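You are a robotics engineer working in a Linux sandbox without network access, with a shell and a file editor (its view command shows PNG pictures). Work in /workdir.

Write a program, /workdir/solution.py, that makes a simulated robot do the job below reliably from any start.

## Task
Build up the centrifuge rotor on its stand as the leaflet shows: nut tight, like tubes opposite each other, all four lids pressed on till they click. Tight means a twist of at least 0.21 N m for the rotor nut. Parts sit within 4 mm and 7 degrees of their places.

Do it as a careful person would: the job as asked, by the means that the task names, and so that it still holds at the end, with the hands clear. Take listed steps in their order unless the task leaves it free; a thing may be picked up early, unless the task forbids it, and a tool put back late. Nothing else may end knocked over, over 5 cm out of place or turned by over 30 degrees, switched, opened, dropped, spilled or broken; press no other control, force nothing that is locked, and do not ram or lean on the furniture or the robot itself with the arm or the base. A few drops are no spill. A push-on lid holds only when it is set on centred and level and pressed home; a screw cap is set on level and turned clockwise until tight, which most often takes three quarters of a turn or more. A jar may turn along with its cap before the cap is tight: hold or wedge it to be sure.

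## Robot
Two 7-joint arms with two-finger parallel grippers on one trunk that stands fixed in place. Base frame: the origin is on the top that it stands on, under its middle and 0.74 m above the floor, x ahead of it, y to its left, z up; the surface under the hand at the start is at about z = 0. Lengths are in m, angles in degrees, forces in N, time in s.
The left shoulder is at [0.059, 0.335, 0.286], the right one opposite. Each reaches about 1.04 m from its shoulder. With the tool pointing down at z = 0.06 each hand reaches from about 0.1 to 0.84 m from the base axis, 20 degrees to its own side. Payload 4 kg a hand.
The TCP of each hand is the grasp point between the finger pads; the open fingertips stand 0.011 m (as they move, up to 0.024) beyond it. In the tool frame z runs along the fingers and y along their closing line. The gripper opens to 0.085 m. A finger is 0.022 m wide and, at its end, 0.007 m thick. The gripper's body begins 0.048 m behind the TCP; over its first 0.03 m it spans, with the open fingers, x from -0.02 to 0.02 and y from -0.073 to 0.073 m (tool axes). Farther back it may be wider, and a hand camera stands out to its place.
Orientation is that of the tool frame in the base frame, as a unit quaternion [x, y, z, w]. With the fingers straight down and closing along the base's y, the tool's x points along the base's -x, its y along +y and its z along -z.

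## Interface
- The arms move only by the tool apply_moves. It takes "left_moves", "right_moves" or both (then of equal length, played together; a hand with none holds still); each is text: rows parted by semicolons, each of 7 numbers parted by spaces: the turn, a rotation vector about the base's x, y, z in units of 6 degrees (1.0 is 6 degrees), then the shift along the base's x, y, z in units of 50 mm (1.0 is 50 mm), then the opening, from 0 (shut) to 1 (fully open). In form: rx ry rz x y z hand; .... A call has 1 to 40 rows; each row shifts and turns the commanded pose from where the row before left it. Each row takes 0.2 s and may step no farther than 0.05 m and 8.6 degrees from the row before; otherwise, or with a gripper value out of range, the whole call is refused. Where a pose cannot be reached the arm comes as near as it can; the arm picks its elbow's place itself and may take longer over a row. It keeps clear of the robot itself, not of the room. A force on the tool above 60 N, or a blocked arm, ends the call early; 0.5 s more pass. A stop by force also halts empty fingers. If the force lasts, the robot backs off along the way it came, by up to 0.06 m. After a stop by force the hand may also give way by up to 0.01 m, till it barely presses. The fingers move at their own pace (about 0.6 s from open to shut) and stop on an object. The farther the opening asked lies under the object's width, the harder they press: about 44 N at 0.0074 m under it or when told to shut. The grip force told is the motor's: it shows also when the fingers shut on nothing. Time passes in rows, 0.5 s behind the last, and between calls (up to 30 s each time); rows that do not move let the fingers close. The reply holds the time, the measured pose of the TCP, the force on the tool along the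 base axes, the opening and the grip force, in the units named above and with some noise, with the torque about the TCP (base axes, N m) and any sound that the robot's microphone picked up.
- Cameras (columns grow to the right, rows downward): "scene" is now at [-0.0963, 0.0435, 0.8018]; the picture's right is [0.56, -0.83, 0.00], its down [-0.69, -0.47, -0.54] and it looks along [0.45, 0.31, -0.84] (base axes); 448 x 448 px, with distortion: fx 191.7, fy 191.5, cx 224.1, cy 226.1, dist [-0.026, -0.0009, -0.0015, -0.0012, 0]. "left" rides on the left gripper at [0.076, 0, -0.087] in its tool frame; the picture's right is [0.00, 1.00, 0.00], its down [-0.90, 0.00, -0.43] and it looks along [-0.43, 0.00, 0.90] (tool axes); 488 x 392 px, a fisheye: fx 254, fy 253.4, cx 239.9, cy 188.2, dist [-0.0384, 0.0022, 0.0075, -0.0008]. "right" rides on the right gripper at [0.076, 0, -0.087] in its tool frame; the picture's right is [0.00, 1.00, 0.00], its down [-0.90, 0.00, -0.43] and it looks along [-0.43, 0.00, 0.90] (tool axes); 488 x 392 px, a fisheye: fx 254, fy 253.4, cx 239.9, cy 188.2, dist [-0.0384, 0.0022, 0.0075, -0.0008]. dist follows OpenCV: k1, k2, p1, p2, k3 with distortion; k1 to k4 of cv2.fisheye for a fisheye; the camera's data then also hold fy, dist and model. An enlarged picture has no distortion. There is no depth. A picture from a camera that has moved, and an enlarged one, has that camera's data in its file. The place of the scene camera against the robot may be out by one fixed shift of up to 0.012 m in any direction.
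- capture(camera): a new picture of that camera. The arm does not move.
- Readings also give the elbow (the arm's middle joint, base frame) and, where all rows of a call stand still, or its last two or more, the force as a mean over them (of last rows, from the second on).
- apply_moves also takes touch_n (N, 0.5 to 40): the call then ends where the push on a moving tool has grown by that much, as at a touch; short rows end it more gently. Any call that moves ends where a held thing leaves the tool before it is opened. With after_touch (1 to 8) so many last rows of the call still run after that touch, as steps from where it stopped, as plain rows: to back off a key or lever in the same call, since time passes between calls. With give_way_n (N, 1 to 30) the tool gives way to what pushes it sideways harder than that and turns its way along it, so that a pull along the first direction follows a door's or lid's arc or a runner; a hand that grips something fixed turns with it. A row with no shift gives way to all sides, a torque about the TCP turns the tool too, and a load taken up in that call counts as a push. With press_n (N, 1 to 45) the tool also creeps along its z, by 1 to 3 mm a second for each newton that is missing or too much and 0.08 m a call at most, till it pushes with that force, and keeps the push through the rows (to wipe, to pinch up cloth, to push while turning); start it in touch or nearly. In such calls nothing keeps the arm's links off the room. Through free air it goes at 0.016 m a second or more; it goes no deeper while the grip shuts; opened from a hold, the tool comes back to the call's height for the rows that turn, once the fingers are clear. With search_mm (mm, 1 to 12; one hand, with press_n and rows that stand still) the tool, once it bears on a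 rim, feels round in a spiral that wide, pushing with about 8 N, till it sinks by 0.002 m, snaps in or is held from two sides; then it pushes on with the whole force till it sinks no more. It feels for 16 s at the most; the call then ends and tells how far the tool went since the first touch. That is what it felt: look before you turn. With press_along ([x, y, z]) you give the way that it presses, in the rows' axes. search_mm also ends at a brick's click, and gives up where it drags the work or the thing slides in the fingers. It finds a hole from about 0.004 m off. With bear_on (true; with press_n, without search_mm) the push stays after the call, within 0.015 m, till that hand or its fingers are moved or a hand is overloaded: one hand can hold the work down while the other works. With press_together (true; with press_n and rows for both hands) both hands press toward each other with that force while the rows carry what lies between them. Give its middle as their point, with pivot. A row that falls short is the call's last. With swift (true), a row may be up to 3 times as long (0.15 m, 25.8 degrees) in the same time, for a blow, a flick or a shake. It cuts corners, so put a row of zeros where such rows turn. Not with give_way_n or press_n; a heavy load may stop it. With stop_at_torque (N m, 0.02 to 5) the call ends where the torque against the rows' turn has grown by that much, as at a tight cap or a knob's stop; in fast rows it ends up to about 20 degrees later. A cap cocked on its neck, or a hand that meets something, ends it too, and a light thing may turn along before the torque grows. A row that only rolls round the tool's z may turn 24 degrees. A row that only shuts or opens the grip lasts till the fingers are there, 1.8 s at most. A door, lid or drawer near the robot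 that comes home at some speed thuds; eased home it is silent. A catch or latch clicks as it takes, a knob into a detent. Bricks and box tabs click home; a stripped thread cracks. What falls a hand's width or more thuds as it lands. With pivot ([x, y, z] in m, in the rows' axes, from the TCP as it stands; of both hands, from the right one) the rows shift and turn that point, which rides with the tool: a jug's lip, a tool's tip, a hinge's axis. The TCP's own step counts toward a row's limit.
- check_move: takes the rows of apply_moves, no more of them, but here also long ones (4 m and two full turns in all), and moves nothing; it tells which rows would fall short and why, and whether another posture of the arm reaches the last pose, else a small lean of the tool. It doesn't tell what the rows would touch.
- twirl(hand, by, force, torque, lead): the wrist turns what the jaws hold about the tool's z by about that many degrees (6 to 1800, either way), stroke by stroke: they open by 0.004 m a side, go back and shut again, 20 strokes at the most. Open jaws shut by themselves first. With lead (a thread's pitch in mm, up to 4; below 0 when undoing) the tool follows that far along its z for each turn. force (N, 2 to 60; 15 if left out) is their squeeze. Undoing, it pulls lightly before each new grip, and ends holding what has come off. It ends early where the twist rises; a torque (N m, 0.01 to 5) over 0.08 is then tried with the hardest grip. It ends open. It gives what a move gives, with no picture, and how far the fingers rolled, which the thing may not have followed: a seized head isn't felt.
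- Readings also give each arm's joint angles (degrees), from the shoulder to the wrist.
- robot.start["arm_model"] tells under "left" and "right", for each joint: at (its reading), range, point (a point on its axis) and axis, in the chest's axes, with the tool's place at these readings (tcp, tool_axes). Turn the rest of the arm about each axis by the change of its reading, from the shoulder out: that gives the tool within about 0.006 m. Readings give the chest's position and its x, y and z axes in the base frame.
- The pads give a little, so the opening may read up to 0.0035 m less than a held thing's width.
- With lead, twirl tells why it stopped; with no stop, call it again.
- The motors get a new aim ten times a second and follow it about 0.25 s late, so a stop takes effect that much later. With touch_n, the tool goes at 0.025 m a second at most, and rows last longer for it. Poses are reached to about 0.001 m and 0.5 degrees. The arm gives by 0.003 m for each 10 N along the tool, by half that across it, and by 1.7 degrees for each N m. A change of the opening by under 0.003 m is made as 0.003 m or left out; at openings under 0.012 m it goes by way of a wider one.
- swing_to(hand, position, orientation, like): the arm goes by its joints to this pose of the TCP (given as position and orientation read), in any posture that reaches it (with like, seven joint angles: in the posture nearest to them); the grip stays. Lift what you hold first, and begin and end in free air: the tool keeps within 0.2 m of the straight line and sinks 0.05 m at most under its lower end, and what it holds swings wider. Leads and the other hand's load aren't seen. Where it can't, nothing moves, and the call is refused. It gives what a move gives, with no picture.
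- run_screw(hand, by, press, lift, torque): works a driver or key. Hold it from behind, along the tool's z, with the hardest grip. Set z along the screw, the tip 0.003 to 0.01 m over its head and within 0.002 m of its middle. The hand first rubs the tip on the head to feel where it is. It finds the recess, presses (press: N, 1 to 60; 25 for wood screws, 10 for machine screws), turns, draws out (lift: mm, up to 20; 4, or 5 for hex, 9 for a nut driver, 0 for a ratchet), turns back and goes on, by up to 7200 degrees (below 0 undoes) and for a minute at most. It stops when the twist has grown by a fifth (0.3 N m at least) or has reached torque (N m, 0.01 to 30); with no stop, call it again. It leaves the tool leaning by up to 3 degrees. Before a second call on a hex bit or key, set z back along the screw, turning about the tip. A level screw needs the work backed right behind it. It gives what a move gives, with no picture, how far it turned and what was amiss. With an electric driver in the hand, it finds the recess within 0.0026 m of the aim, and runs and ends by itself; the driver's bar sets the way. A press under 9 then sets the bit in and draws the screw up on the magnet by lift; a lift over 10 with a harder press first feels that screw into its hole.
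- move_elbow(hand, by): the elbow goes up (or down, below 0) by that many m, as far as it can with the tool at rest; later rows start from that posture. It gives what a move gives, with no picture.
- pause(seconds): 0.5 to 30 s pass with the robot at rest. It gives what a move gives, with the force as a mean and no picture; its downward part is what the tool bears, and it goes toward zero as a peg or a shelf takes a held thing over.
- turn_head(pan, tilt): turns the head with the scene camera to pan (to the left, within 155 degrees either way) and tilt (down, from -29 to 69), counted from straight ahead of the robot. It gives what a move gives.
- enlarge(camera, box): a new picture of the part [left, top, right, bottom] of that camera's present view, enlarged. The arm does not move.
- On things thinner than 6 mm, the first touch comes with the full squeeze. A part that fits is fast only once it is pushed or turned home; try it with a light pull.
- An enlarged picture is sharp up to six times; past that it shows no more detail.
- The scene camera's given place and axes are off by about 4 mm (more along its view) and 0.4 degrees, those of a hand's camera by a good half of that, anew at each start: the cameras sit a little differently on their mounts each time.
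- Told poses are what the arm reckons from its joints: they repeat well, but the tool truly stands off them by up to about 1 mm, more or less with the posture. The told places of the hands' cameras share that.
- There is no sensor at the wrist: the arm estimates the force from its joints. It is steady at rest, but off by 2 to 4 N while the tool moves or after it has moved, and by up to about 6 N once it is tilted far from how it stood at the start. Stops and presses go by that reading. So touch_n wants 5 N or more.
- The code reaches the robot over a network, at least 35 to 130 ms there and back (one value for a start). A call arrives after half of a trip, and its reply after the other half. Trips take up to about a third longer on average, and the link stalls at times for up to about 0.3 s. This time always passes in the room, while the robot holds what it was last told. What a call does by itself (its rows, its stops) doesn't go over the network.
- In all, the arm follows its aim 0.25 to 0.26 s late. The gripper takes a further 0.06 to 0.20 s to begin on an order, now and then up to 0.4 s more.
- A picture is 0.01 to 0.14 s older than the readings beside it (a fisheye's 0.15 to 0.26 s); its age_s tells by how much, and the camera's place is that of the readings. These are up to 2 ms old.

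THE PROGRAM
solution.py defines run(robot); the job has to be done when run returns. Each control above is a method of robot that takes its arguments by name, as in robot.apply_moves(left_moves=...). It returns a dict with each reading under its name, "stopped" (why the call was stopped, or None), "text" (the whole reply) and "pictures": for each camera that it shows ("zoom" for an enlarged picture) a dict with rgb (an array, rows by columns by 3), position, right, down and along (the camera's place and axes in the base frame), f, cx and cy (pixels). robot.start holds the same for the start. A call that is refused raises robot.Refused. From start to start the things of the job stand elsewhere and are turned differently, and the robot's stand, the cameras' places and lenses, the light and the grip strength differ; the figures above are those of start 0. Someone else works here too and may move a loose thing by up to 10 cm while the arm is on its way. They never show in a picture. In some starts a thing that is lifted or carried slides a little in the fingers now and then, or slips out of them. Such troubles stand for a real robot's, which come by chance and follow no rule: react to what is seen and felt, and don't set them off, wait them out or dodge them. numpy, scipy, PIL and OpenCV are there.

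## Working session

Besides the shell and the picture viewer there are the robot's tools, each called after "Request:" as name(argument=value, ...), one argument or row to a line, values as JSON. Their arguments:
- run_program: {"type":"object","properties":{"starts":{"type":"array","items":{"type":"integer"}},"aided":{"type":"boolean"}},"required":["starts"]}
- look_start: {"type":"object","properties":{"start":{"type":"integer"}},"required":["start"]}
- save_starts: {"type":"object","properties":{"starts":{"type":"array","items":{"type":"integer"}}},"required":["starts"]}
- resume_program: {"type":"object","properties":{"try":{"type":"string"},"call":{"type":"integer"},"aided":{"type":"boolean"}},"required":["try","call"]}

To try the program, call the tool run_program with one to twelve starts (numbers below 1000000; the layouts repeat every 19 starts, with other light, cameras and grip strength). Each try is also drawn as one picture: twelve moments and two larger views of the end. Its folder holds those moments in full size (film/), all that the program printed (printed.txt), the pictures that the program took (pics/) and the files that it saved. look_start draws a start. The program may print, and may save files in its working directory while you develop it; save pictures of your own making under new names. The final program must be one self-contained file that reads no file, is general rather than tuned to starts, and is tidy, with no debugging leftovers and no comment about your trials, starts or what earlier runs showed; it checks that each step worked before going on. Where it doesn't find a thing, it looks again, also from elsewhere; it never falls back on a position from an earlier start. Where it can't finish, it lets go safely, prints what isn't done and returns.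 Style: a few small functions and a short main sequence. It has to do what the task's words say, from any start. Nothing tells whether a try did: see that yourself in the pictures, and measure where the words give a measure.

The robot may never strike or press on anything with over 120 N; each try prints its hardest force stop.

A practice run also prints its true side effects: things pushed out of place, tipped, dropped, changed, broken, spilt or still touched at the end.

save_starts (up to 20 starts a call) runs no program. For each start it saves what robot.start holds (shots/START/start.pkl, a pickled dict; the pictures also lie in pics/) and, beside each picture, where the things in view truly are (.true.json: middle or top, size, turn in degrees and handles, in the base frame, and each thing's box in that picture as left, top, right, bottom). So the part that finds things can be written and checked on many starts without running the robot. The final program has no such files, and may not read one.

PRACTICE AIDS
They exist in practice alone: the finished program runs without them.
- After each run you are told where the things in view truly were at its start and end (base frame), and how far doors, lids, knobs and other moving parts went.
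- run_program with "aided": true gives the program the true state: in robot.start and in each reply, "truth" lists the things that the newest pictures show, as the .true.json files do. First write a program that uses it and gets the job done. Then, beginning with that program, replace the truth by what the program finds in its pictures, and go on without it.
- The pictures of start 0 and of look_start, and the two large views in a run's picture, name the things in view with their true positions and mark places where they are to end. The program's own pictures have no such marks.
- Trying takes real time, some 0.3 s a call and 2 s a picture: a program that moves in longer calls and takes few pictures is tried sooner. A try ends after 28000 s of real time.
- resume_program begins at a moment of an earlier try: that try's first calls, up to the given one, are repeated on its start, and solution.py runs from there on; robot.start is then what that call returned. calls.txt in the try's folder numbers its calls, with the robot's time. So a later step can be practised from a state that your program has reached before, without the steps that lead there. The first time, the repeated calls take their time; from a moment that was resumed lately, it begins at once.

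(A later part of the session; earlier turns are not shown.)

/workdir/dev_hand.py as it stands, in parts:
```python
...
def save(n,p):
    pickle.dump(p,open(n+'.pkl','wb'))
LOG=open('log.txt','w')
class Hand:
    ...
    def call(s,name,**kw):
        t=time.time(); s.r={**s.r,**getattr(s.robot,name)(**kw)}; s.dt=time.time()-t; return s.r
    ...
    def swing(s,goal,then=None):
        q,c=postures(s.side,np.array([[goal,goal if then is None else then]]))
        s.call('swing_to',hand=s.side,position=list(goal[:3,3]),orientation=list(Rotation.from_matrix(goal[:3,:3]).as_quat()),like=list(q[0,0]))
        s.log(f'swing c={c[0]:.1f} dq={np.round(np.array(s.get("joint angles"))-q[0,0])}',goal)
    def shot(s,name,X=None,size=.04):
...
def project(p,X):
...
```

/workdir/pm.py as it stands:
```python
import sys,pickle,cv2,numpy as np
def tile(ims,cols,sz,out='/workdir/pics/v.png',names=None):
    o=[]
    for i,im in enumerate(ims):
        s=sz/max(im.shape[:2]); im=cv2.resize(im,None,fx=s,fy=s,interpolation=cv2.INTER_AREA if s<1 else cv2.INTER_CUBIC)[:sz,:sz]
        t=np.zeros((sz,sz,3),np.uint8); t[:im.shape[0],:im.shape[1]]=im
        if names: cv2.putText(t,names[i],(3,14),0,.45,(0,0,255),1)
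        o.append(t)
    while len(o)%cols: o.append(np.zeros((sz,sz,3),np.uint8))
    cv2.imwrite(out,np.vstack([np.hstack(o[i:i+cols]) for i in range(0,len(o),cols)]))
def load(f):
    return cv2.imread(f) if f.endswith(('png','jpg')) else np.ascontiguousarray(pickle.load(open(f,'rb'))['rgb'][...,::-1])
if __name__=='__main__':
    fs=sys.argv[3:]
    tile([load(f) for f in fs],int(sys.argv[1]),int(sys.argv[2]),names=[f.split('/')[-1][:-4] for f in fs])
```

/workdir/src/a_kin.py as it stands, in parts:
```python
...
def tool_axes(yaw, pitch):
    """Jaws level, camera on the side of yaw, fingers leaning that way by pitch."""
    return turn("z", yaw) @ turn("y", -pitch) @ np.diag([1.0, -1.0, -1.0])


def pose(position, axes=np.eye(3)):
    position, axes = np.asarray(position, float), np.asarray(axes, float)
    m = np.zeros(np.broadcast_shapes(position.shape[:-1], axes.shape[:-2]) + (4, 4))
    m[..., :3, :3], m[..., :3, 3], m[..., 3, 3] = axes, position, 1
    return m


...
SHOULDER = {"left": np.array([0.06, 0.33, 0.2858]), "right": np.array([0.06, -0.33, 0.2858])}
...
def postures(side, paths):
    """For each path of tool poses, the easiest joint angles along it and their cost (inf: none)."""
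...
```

```bash
cd /workdir; cat dims2.py dims3.py; sed -n '/^def run/,$p' solution.py; cat show.py; head -60 all.txt
```

```text
from dims import *
C=np.load('corr0.npy')
def vis(pic,F,pts,inner,prof,top):
    eye=place(np.linalg.inv(F),pic.eye[None])[0]
    z=pts[:,2:]+(top-pts[:,2:])*np.array([.02,.05,.1,.2,.35,.5,.75,1])
    r=flat(pts[:,None]+(eye-pts)[:,None]*((z-pts[:,2:])/(eye[2]-pts[:,2:]))[...,None])
    lim=np.interp(z,[p[1] for p in prof],[p[0] for p in prof])
    return ((r<=lim+1e-4) if inner else (r>=lim-1e-4)).all(1)
K={
'yellow':(['007_start0/cal%d'%k for k in (0,1,2,3,6)]+['005_start0/ad2'],[.562,.469],[(21.5,.5),(21.5,87.5),(21,88)],[(15.1,0),(15.1,86),(17.1,88)]),
'green':(['007_start0/green0','007_start0/green1','005_start0/ad1'],[.713,.568],[(21.5,.5),(21.5,87.5),(21,88)],[(8.6,0),(8.6,86),(10.6,88)]),
'bucket':(['007_start0/bucket0','007_start0/bucket1','007_start0/bucket20','007_start0/bucket21','003_start0/d_buckettop','003_start0/d_bucket'],None,[(27,1),(27,71),(26,72),(25,72),(25,79.3),(24.3,80)],[(22.2,4),(22.2,78.8),(23.4,80)]),
'nut':(['007_start0/nut0','007_start0/nut1','003_start0/e_nut'],[.337,.562],[(16,.5),(16,17.5),(15.5,18)],[(5.5,0),(5.5,18)]),
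'lid':(['007_start0/lid0','007_start0/lid1','005_start0/lid'],[.581,.548],[(28,0),(28,58),(26,60)],[]),
'wide':(['007_start0/wide0','007_start0/wide1'],[.429,.217,.005],[(17,105),(17,114),(16,115)],[]),
'narrow':(['007_start0/narrow0','007_start0/narrow1'],[.429,.273,.005],[(10.5,105),(10.5,114),(9.5,115)],[]),
}
import sys
ims=[]
for k in sys.argv[1:]:
    fs,xy,outer,inner=K[k]
    rings=np.array(outer+inner)/1000; top=rings[:,1].max(); no=len(outer)
    pics=[L('runs/'+f+'.pkl',C) for f in fs]
    Fs=[]
    def edges(p,F,rings):
        out=[]
        for j,rg in enumerate(rings):
            P,T=ring(*rg); v=vis(p,F,P,j>=no,rings[no:] if j>=no else rings[:no],top)
            out.append((P[v],T[v],np.full(v.sum(),j)))
        return [np.concatenate(x) for x in zip(*out)]
    for f,p in zip(fs,pics):
        c=xy or ([.272,.175] if 'd_' in f else [.476,.496] if 'bucket2' in f else [.416,.378])
        if 'ad2' in f: c=[.751,.441]
        F=pose((c+[0])[:3]); g=p.gradients(2); P,T,J=edges(p,F,rings)
        px,n=image_normals(p,place(F,P),T)
        sh=np.stack(np.meshgrid(np.arange(-20,21,1),np.arange(-20,21,1)),-1).reshape(-1,2)
        best=sh[edge_strength(g,px[:,None]+sh,n).mean(0).argmax()]
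        v=least_squares(lambda v:p.project(place(shifted(F,np.r_[v,0]),P)).mean(0)-px.mean(0)-best,[0,0]).x
        Fs.append(shifted(F,np.r_[v,0]))
    G=[p.gradients(1.0) for p in pics]; r0=rings.copy(); z0=Fs[0][2,3]
    for reach in (3,3,2,2,1.5,1.5):
        ms=[];Js=[]
        for p,g,F in zip(pics,G,Fs):
            P,T,J=edges(p,F,rings); ms.append(edge_matches(p,g,F,(P,T),reach)); Js.append(J)
        def res(v):
            rg=rings+v[:rings.size].reshape(-1,2); d=v[rings.size:].reshape(-1,3); out=[]
            for p,m,J,F,dd in zip(pics,ms,Js,Fs,d):
                P=unit(m[0]*[1,1,0])*rg[J,:1]+UP*rg[J,1:]
                out.append(misfit(p,shifted(F,dd),(P,*m[1:]))*m[3]); out.append([(F[2,3]+dd[2]-z0)/.0005])
            out.append(((rg-r0)/np.where(r0==top,1e-5,.001)).ravel())
            return np.concatenate(out)
        v=least_squares(res,np.zeros(rings.size+3*len(pics)),x_scale=1e-4,loss='soft_l1',f_scale=.3).x
        rings=rings+v[:rings.size].reshape(-1,2); Fs=[shifted(F,d) for F,d in zip(Fs,v[rings.size:].reshape(-1,3))]
    print(k,np.round(rings*1000,2).tolist()); print('   ',[np.round(F[:3,3]*1000,1).tolist() for F in Fs])
    print('   ',[[round(float(m[3][J==j].mean()),2) if (J==j).any() else 0 for j in range(len(rings))] for m,J in zip(ms,Js)])
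    for p,F in list(zip(pics,Fs))[:2]: ims.append(overlay(p,place(F,edges(p,F,rings)[0]),gamma=.7)[100:-100,100:-100])
tile(ims,3,640)
from dims import *
C=np.load('corr0.npy')
def seg(a,b,n=12):
    a,b=np.array(a,float),np.array(b,float); t=np.linspace(.1,.9,n)[:,None]
    return a+(b-a)*t,np.tile(unit(b-a),(n,1))
def cat(es): return [np.concatenate(x) for x in zip(*es)]
def sym(e,n):
    P,T=e; P=np.r_[P,P*[1,-1,1]];T=np.r_[T,T*[1,-1,1]]
    return cat([(P@turn('z',360/n*k).T,T@turn('z',360/n*k).T) for k in range(n)])
def yoke(v):
    zt,yi,x0,x1,y1,c,w,hub,bore,px,pz,py,pr=v
    d=w/np.sqrt(2)
    es=[seg([x0,yi,zt],[x1,yi,zt]),seg([x1,yi,zt],[x1,y1,zt],5),seg([x1,y1,zt],[c,c,zt]),seg([.018+d,.018-d,zt],[.04+d,.04-d,zt]),seg([px-pr,py,pz],[px+pr,py,pz],0)]
    return cat([sym(cat(es),4),ring(hub,.034,60),ring(bore,.034,40)])
def lug(v):
    y,x,z,zb=v
    es=[seg([.0255,y,z],[x,y,z],8),seg([x,0,z],[x,y,z],8)]
    return cat([sym(cat(es),2),ring(.0222,.0787,60),ring(.0234,.08,60)])
def stand(v):
    return cat([ring(v[0],v[1],150),ring(v[2],v[3],60),ring(v[4],.112,30)])
def fit(model,v0,fs,poses,show=None):
    pics=[L('runs/'+f+'.pkl',C) for f in fs]; G=[p.gradients(1.2) for p in pics]; v=np.array(v0)/1000
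    Fs=[pose(p[:3],turn('z',p[3])) for p in poses]; n=len(v)
    for reach in (6,4,3,3,2,2,1.5):
        ms=[edge_matches(p,g,F,model(v),reach) for p,g,F in zip(pics,G,Fs)]
        def res(x):
            P=model(v+x[:n])[0]; d=x[n:].reshape(-1,4)
            return np.concatenate([misfit(p,F@nudge(np.r_[dd[:3],0,0,dd[3]]),(P,*m[1:]))*m[3] for p,m,F,dd in zip(pics,ms,Fs,d)]+[x[:n]/.003,[(F[2,3]+dd[2])/.0003 for F,dd in zip(Fs,d)]])
        x=least_squares(res,np.zeros(n+4*len(pics)),x_scale=1e-4,loss='cauchy',f_scale=.5).x
        v=v+x[:n]; Fs=[F@nudge(np.r_[dd[:3],0,0,dd[3]]) for F,dd in zip(Fs,x[n:].reshape(-1,4))]
    print(np.round(v*1000,2).tolist(),[np.round(np.r_[F[:3,3]*1000,bearing(F[:3,0])],1).tolist() for F in Fs])
    return [overlay(p,place(F,np.r_[model(v)[0],show if show is not None else np.zeros((0,3))]),gamma=.7) for p,F in zip(pics,Fs)]
pin=sym(cat([(np.array([[.078+.004*np.cos(a),.028,.008+.004*np.sin(a)] for a in np.linspace(0,6.28,12)]),np.zeros((12,3)))]),4)[0]
ims=fit(yoke,[16,36,49,87,45,51.5,9,20,8.5,78,12,28,4],['005_start0/yoke1','005_start0/yoke3'],[[.838,.264,0,-175.]]*2,pin)
ims+=fit(lug,[9.5,34.5,66,50],['007_start0/bucket0','007_start0/bucket1','003_start0/d_bucket','003_start0/d_buckettop'],[[.416,.378,0,107.]]*2+[[.272,.175,0,-60.]]*2)[2:3]
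sh=cat([ring(r,z,30) for r,z in((.008,.06),(.008,.09),(.005,.094),(.017,.012))])[0]
ims+=fit(stand,[109.5,12,17,60,4],['007_start0/plate0','007_start0/plate1','007_start0/stand0','007_start0/stand1','003_start0/b_stand'],[[.587,.311,0,0.]]*5,sh)[3:]
tile(ims[:2]+ims[-1:],3,660)
def run(robot):
    o=Hand(robot,'right'); a=Hand(robot,'left'); S=np.array([.587,.311,0])
    a.line(pose(S+[0,0,.123],tool_axes(60.,0.)),opening=.047)
    a.call('twirl',hand='left',by=1080,force=20,torque=.35,lead=1.5); a.log('twirl'); a.truth('nut'); a.truth('yoke'); a.truth('stand'); print(a.get('joint angles'),file=LOG)
    a.grip(.02)
    t=a.tool
    a.call('apply_moves',left_moves=';'.join(['0 0 0 0 0 0 .235']*3)); a.log('still')
    a.call('apply_moves',left_moves=';'.join(['0 0 -.2 0 0 0 .235']*20),stop_at_torque=.3); a.log('torque',t); a.truth('nut'); a.truth('yoke'); a.truth('stand')
    a.call('pause',seconds=.5); a.log('pause',t)
    a.grip(.06); a.rel([0,0,.1]); a.shot('n_done',S+UP*.07,.11)
    B=np.array([.476,.496,0]); yaw=157.-90
    g=pose(B+[0,0,.076],tool_axes(yaw,0.))
    a.swing(shifted(g,[0,0,.14])); a.line(g,opening=.072); a.grip(.04); a.truth('bucket',B); a.shot('b_grip',B+UP*.06,.05)
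    a.rel([0,0,.15],still=2)
    C=S+.078*heading(140.)
    g2=pose(C+[0,0,.076+.009],tool_axes(50.,0.))
    a.swing(shifted(g2,[0,0,.1])); a.shot('b_over',C+UP*.1,.08)
    a.line(shifted(g2,[0,0,.075]));a.line(shifted(g2,[0,0,-.01]),touch_n=10); a.truth('bucket',C); o.shot('b_side',C+UP*.07,.07)
    a.grip(.07); a.truth('bucket',C); a.rel([0,0,.1]); a.truth('bucket',C); a.shot('b_done',C+UP*.08,.05)
    A=np.array([.562,.469,0])
    g=pose(A+[0,0,.088],tool_axes(50.,0.))
    a.swing(shifted(g,[0,0,.14])); a.line(g,opening=.06); a.grip(.03); a.shot('a_grip',A+UP*.07,.05)
    a.rel([0,0,.15],still=2)
    g2=pose(C+[0,0,.088+.013],tool_axes(50.,0.))
    a.swing(shifted(g2,[0,0,.11])); a.shot('a_over',C+UP*.1,.08)
    a.line(shifted(g2,[0,0,.085]));a.line(shifted(g2,[0,0,.011]),touch_n=10); a.truth('adapter',C); o.shot('a_side',C+UP*.07,.07)
    a.grip(.06); a.truth('adapter',C);a.truth('bucket',C); a.rel([0,0,.1]); a.shot('a_done',C+UP*.09,.05)
    T=np.array([.429,.217,0])
    g=pose(T+[0,0,.12],tool_axes(90.,0.))
    a.swing(shifted(g,[0,0,.14])); a.line(g,opening=.05); a.grip(.02); a.shot('t_grip',T+UP*.1,.05)
    a.rel([0,0,.15],still=2)
    g2=pose(C+[0,0,.115+.016],tool_axes(50.,0.))
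    a.swing(shifted(g2,[0,0,.12])); a.shot('t_over',C+UP*.14,.08); a.shot('t_over')
    a.line(shifted(g2,[0,0,.095]));a.line(shifted(g2,[0,0,-.005]),touch_n=10); a.truth('harvest',C); o.shot('t_side',C+UP*.07,.07)
    a.grip(.05); a.truth('harvest',C);a.truth('bucket',C); a.rel([0,0,.1]); a.shot('t_done',C+UP*.1,.05)
    D=np.array([.5815,.548,0])
    g=pose(D+[0,0,.052],tool_axes(80.,0.))
    a.swing(shifted(g,[0,0,.15])); a.line(g,opening=.072); a.grip(.045); a.shot('l_grip',D+UP*.04,.05)
    a.rel([0,0,.16],still=2)
    g2=pose(C+[0,0,.052+.009+.072],tool_axes(50.,0.))
    a.swing(shifted(g2,[0,0,.075])); a.shot('l_over',C+UP*.14,.08); a.shot('l_over')
    a.line(shifted(g2,[0,0,.055]));a.line(shifted(g2,[0,0,-.01]),touch_n=6); a.truth('lid',C); o.shot('l_side',C+UP*.09,.07)
    for k in range(7):
        a.rel([0,0,-.002],still=2); a.truth('lid',C)
    a.truth('bucket',C); a.truth('stand')
    a.grip(.072); a.truth('lid',C);a.truth('bucket',C); a.rel([0,0,.1]); a.shot('l_done',C+UP*.1,.05); o.shot('l_side2',C+UP*.09,.07)
import json,glob,pickle,sys
for s in range(19):
    st=pickle.load(open(f'shots/{s}/start.pkl','rb'))
    seen={}
    for c in ['scene','left','right']:
        for t in json.load(open(f'shots/{s}/pics/000_{c}.true.json'))['things']:
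            seen[(t['name'],tuple(t['centre']))]=t
    print('START',s,'L',st['left_position'],st['left_orientation'],'R',st['right_position'],st['right_orientation'],st['head pan, tilt'],st['chest position'])
    for k in sorted(seen):
        t=seen[k]; print('   ',t['name'],t['centre'],t['size'],t['yaw'],t['tilt'],t['foot_top_z'],{a:b for a,b in t.items() if a not in('name','centre','size','yaw','tilt','foot_top_z','box')} or '')
START 0 L [0.4584, 0.5866, 0.2956] [0.0, 1.0, 0.0, 0.0] R [0.376, 0.0033, 0.3777] [0.001, 1.0, 0.001, -0.001] [34.3, 57.1] [0.0002, 0.0001, 0.2858]
    bucket lid [0.581, 0.548, 0.03] [0.056, 0.056, 0.06] 4.0 0 [0.0, 0.06] 
    narrow harvest tube [0.365, 0.273, 0.063] [0.021, 0.021, 0.115] 180.0 0 [0.005, 0.12] 
    narrow harvest tube [0.429, 0.273, 0.063] [0.021, 0.021, 0.115] 180.0 0 [0.005, 0.12] 
    narrow tube adapter [0.713, 0.568, 0.044] [0.043, 0.043, 0.088] -13.0 0 [0.0, 0.088] 
    narrow tube adapter [0.99, 0.448, 0.044] [0.043, 0.043, 0.088] 66.0 0 [0.0, 0.088] 
    rotor bucket [0.226, 0.517, 0.04] [0.054, 0.069, 0.08] 97.0 0 [0.0, 0.08] 
    rotor bucket [0.272, 0.175, 0.04] [0.054, 0.069, 0.08] -150.0 0 [0.0, 0.08] 
    rotor bucket [0.416, 0.378, 0.04] [0.054, 0.069, 0.08] 17.0 0 [0.0, 0.08] 
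    rotor bucket [0.476, 0.496, 0.04] [0.054, 0.069, 0.08] 157.0 0 [0.0, 0.08] 
    rotor nut [0.337, 0.562, 0.009] [0.032, 0.032, 0.018] -123.0 0 [0.0, 0.018] 
    rotor stand [0.587, 0.311, 0.056] [0.22, 0.22, 0.112] -178.0 0 [0.0, 0.112] 
    rotor yoke [0.838, 0.263, 0.017] [0.174, 0.174, 0.034] -175.0 0 [0.0, 0.034] 
    wide harvest tube [0.266, 0.324, 0.058] [0.034, 0.034, 0.115] -169.0 0 [0.0, 0.115] 
    wide harvest tube [0.429, 0.217, 0.063] [0.034, 0.034, 0.115] 180.0 0 [0.005, 0.12] 
    wide tube adapter [0.562, 0.469, 0.044] [0.043, 0.043, 0.088] -102.0 0 [0.0, 0.088] 
    wide tube adapter [0.748, 0.439, 0.044] [0.043, 0.043, 0.088] -115.0 0 [0.0, 0.088] 
START 1 L [0.4168, 0.4301, 0.326] [-0.001, 1.0, 0.0, 0.0] R [0.3741, 0.0385, 0.333] [-0.001, 1.0, 0.0, 0.0] [32.2, 51.6] [0.0002, -0.0002, 0.2858]
    bucket lid [0.16, 0.447, 0.03] [0.056, 0.056, 0.06] 11.0 0 [0.0, 0.06] 
    narrow harvest tube [0.322, 0.23, 0.063] [0.021, 0.021, 0.115] 178.0 0 [0.005, 0.12] 
    narrow harvest tube [0.386, 0.228, 0.063] [0.021, 0.021, 0.115] 178.0 0 [0.005, 0.12] 
    narrow tube adapter [0.725, 0.384, 0.044] [0.043, 0.043, 0.088] -57.0 0 [0.0, 0.088] 
    narrow tube adapter [0.851, 0.507, 0.044] [0.043, 0.043, 0.088] 174.0 0 [0.0, 0.088] 
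    rotor bucket [0.141, 0.196, 0.04] [0.054, 0.069, 0.08] 84.0 0 [0.0, 0.08] 
    rotor bucket [0.365, 0.312, 0.04] [0.054, 0.069, 0.08] -14.0 0 [0.0, 0.08] 
    rotor bucket [0.371, 0.425, 0.04] [0.054, 0.069, 0.08] -101.0 0 [0.0, 0.08] 
    rotor bucket [0.582, 0.51, 0.04] [0.054, 0.069, 0.08] -82.0 0 [0.0, 0.08] 
    rotor nut [0.5, 0.441, 0.009] [0.032, 0.032, 0.018] 166.0 0 [0.0, 0.018] 
    rotor stand [0.541, 0.267, 0.056] [0.22, 0.22, 0.112] 180.0 0 [0.0, 0.112] 
    rotor yoke [0.782, 0.223, 0.017] [0.174, 0.174, 0.034] -177.0 0 [0.0, 0.034] 
    wide harvest tube [0.184, 0.274, 0.058] [0.034, 0.034, 0.115] -79.0 0 [0.0, 0.115] 
    wide harvest tube [0.242, 0.299, 0.058] [0.034, 0.034, 0.115] 29.0 0 [0.0, 0.115] 
    wide tube adapter [0.668, 0.524, 0.044] [0.043, 0.043, 0.088] -85.0 0 [0.0, 0.088] 
    wide tube adapter [0.774, 0.468, 0.044] [0.043, 0.043, 0.088] 33.0 0 [0.0, 0.088] 
START 2 L [0.4061, 0.5555, 0.3045] [0.0, 1.0, 0.0, 0.001] R [0.4595, 0.0194, 0.3705] [0.001, 1.0, 0.0, 0.001] [32.9, 54.1] [0.0002, 0.0001, 0.2858]
    bucket lid [0.23, 0.541, 0.03] [0.056, 0.056, 0.06] 177.0 0 [0.0, 0.06] 
    narrow harvest tube [0.319, 0.296, 0.063] [0.021, 0.021, 0.115] -164.0 0 [0.005, 0.12] 
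    narrow harvest tube [0.38, 0.313, 0.063] [0.021, 0.021, 0.115] -164.0 0 [0.005, 0.12] 
    narrow tube adapter [0.612, 0.518, 0.044] [0.043, 0.043, 0.088] 78.0 0 [0.0, 0.088] 
    narrow tube adapter [0.744, 0.509, 0.044] [0.043, 0.043, 0.088] -140.0 0 [0.0, 0.088] 
    rotor bucket [0.192, 0.336, 0.04] [0.054, 0.069, 0.08] -14.0 0 [0.0, 0.08] 
    rotor bucket [0.37, 0.437, 0.04] [0.054, 0.069, 0.08] 7.0 0 [0.0, 0.08] 
    rotor bucket [0.424, 0.554, 0.04] [0.054, 0.069, 0.08] -22.0 0 [0.0, 0.08] 
    rotor bucket [0.519, 0.558, 0.04] [0.054, 0.069, 0.08] -173.0 0 [0.0, 0.08] 
    rotor nut [0.678, 0.577, 0.009] [0.032, 0.032, 0.018] 78.0 0 [0.0, 0.018] 
    rotor stand [0.6, 0.32, 0.056] [0.22, 0.22, 0.112] 180.0 0 [0.0, 0.112] 
    rotor yoke [0.867, 0.284, 0.017] [0.174, 0.174, 0.034] -179.0 0 [0.0, 0.034] 
    wide harvest tube [0.178, 0.25, 0.058] [0.034, 0.034, 0.115] 85.0 0 [0.0, 0.115] 
    wide harvest tube [0.728, 0.168, 0.058] [0.034, 0.034, 0.115] 90.0 0 [0.0, 0.115] 
    wide tube adapter [0.766, 0.436, 0.044] [0.043, 0.043, 0.088] -87.0 0 [0.0, 0.088] 
    wide tube adapter [0.838, 0.569, 0.044] [0.043, 0.043, 0.088] -149.0 0 [0.0, 0.088] 
START 3 L [0.4249, 0.521, 0.3065] [0.0, 1.0, 0.0, 0.0] R [0.3756, 0.0108, 0.3765] [0.0, 1.0, 0.0, 0.0] [29.6, 55.3] [-0.0001, -0.0001, 0.2859]
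    bucket lid [0.399, 0.546, 0.03] [0.056, 0.056, 0.06] 3.0 0 [0.0, 0.06] 
    narrow harvest tube [0.373, 0.27, 0.063] [0.021, 0.021, 0.115] 175.0 0 [0.005, 0.12] 
    narrow harvest tube [0.437, 0.265, 0.063] [0.021, 0.021, 0.115] 175.0 0 [0.005, 0.12] 
    narrow tube adapter [0.699, 0.458, 0.044] [0.043, 0.043, 0.088] -150.0 0 [0.0, 0.088] 
    narrow tube adapter [0.729, 0.551, 0.044] [0.043, 0.043, 0.088] -8.0 0 [0.0, 0.088] 
    rotor bucket [0.162, 0.325, 0.04] [0.054, 0.069, 0.08] -179.0 0 [0.0, 0.08] 
    rotor bucket [0.236, 0.403, 0.04] [0.054, 0.069, 0.08] 0.0 0 [0.0, 0.08] 
    rotor bucket [0.32, 0.457, 0.04] [0.054, 0.069, 0.08] 99.0 0 [0.0, 0.08] 
```

View /workdir/start0/pics/000_scene.png

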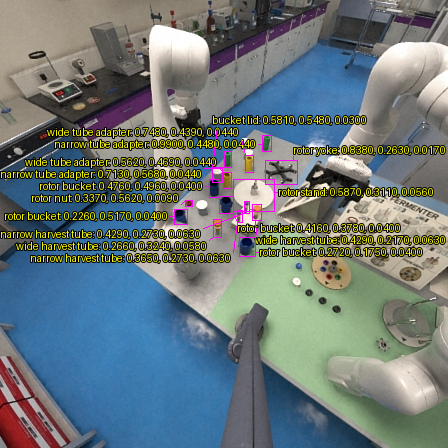

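View /workdir/start0/pics/000_left.png

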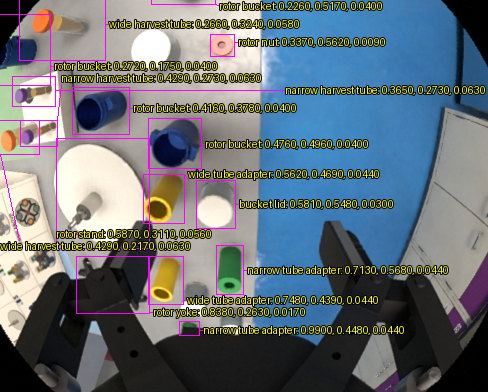

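```bash
cd /workdir; cat > lay.py <<'E'
import json,pickle,numpy as np,cv2
from pm import tile
def truth(s):
    seen={}
    for c in ['scene','left','right']:
        for t in json.load(open(f'/workdir/shots/{s%19}/pics/000_{c}.true.json'))['things']:
            seen[(t['name'],tuple(t['centre']))]=t
    return list(seen.values())
if __name__=='__main__':
    col={'bucket lid':(200,200,200),'narrow harvest tube':(200,0,200),'wide harvest tube':(0,128,255),'narrow tube adapter':(0,160,0),'wide tube adapter':(0,220,220),'rotor bucket':(200,0,0),'rotor nut':(0,0,255),'rotor stand':(128,128,128),'rotor yoke':(0,0,0)}
    ims=[]
    for s in range(19):
        im=np.full((400,400,3),255,np.uint8); P=lambda x,y:(int(200-y*280),int(330-x*280))
        for y in(.33,-.33): cv2.circle(im,P(.06,y),20,(0,0,0),1)
        for t in truth(s): cv2.circle(im,P(*t['centre'][:2]),int(t['size'][0]*140),col[t['name']],-1)
        st=pickle.load(open(f'shots/{s}/start.pkl','rb'))
        for h in('left','right'): cv2.drawMarker(im,P(*st[h+'_position'][:2]),(0,0,0))
        ims.append(im)
    tile(ims,5,380,names=[str(s) for s in range(19)])
E
python lay.py
```

```text
(no output)
```

View /workdir/pics/v.png

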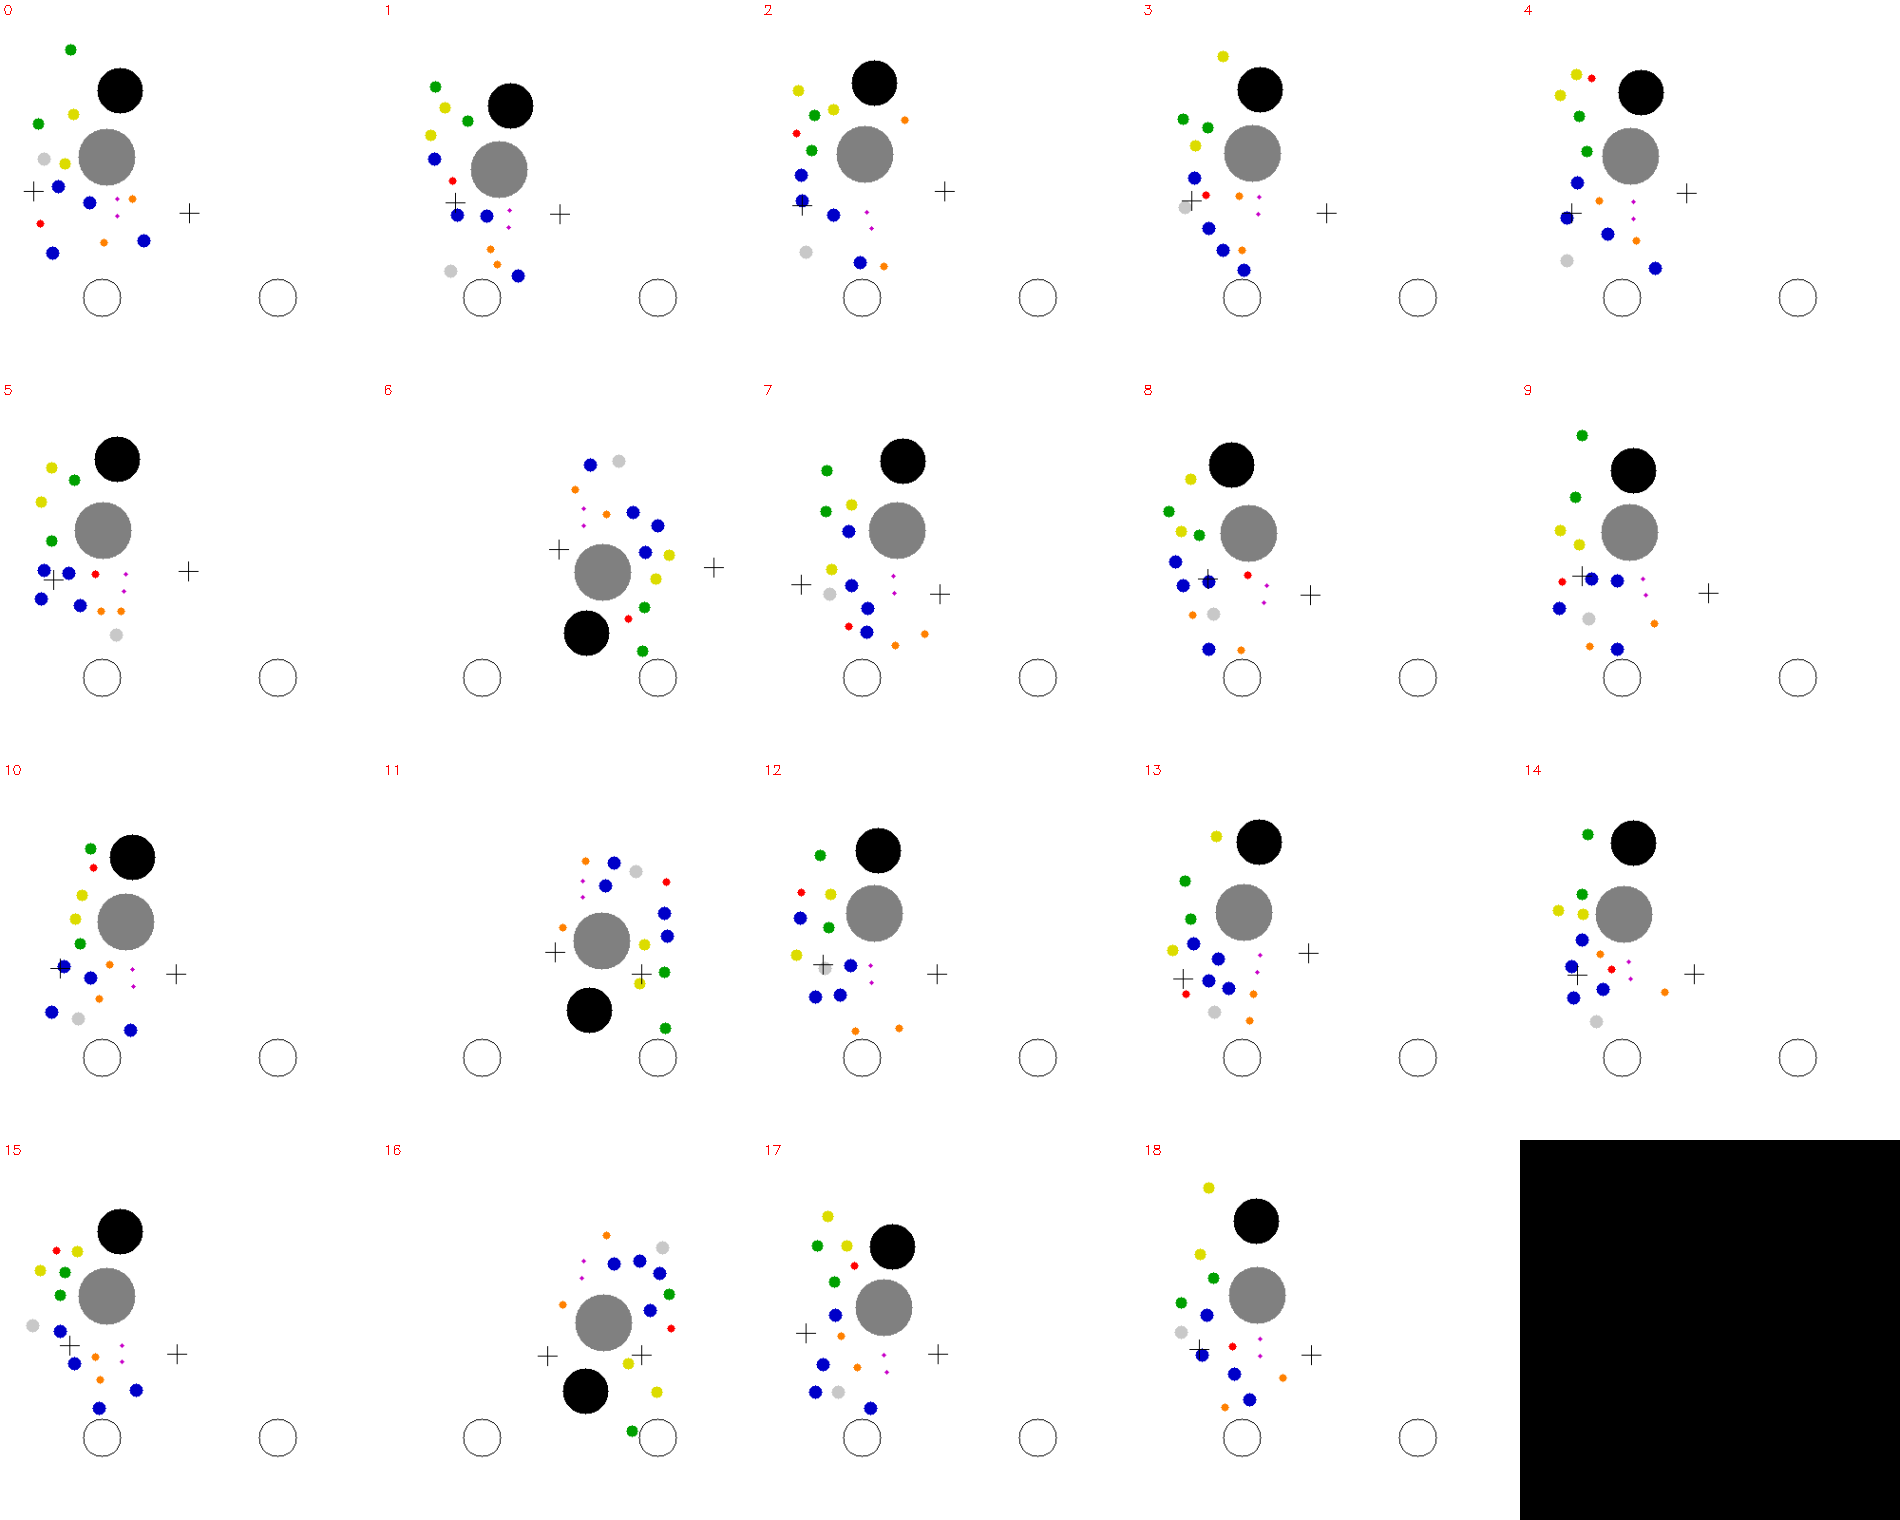

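```bash
cd /workdir; cat > exp_survey.py <<'E'
def run(robot):
    side='left' if robot.start['head pan, tilt'][0]>10 else 'right'
    oside='right' if side=='left' else 'left'
    a=Hand(robot,side); o=Hand(robot,oside)
    print(robot.start['head pan, tilt'],file=LOG)
    o.swing(pose(SHOULDER[oside]*[1,1.3,0]+[.3,0,.45],tool_axes(0.,0.)))
    S=np.array([t for t in robot.start['truth'] if 'stand' in t['name']][0]['centre'])*[1,1,0]
    k=0
    for dx,dy in [(-.25,-.13),(0,-.13),(.25,-.13),(.25,.13),(0,.13),(-.25,.13)]:
        eye=S+[dx,dy,.43]
        yaw,pitch=[g.ravel() for g in np.meshgrid(np.arange(-60.,61,15),np.arange(0.,50,5))]
        ax=tool_axes(yaw,pitch); T=pose(eye-ax@[.076,0,-.087],ax)
        q,c=postures(side,T[:,None]); c=c+((pitch-25)/25)**2+(yaw/90)**2
        a.swing(T[c.argmin()]); a.call('pause',seconds=.5); a.shot(f's{k}')
        if k in(1,4):
            a.call('enlarge',camera=side,box=[102,20,382,300]); save(f'z{k}',a.r['pictures']['zoom'])
        k+=1
    a.swing(pose(SHOULDER[side]*[1,2.2,0]+[.1,0,.45],tool_axes(60. if side=='left' else -60.,0.)))
    a.call('capture',camera='scene'); p=a.r['pictures']['scene']; save('h',p)
    u=project(p,S)[0]
    a.call('enlarge',camera='scene',box=[int(u[0]-100),int(u[1]-90),int(u[0]+100),int(u[1]+110)]); save('hz',a.r['pictures']['zoom'])
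E
cat src/a_kin.py dev_hand.py exp_survey.py > solution.py; python - <<'E'
import pickle
for s in (6,11,16,0,1,7,17): print(s,pickle.load(open(f'/workdir/shots/{s}/start.pkl','rb'))['head pan, tilt'])
E
```

```text
6 [-13.6, 57.8]
11 [-22.0, 54.4]
16 [-16.7, 60.4]
0 [34.3, 57.1]
1 [32.2, 51.6]
7 [23.0, 53.3]
17 [26.7, 52.4]
```

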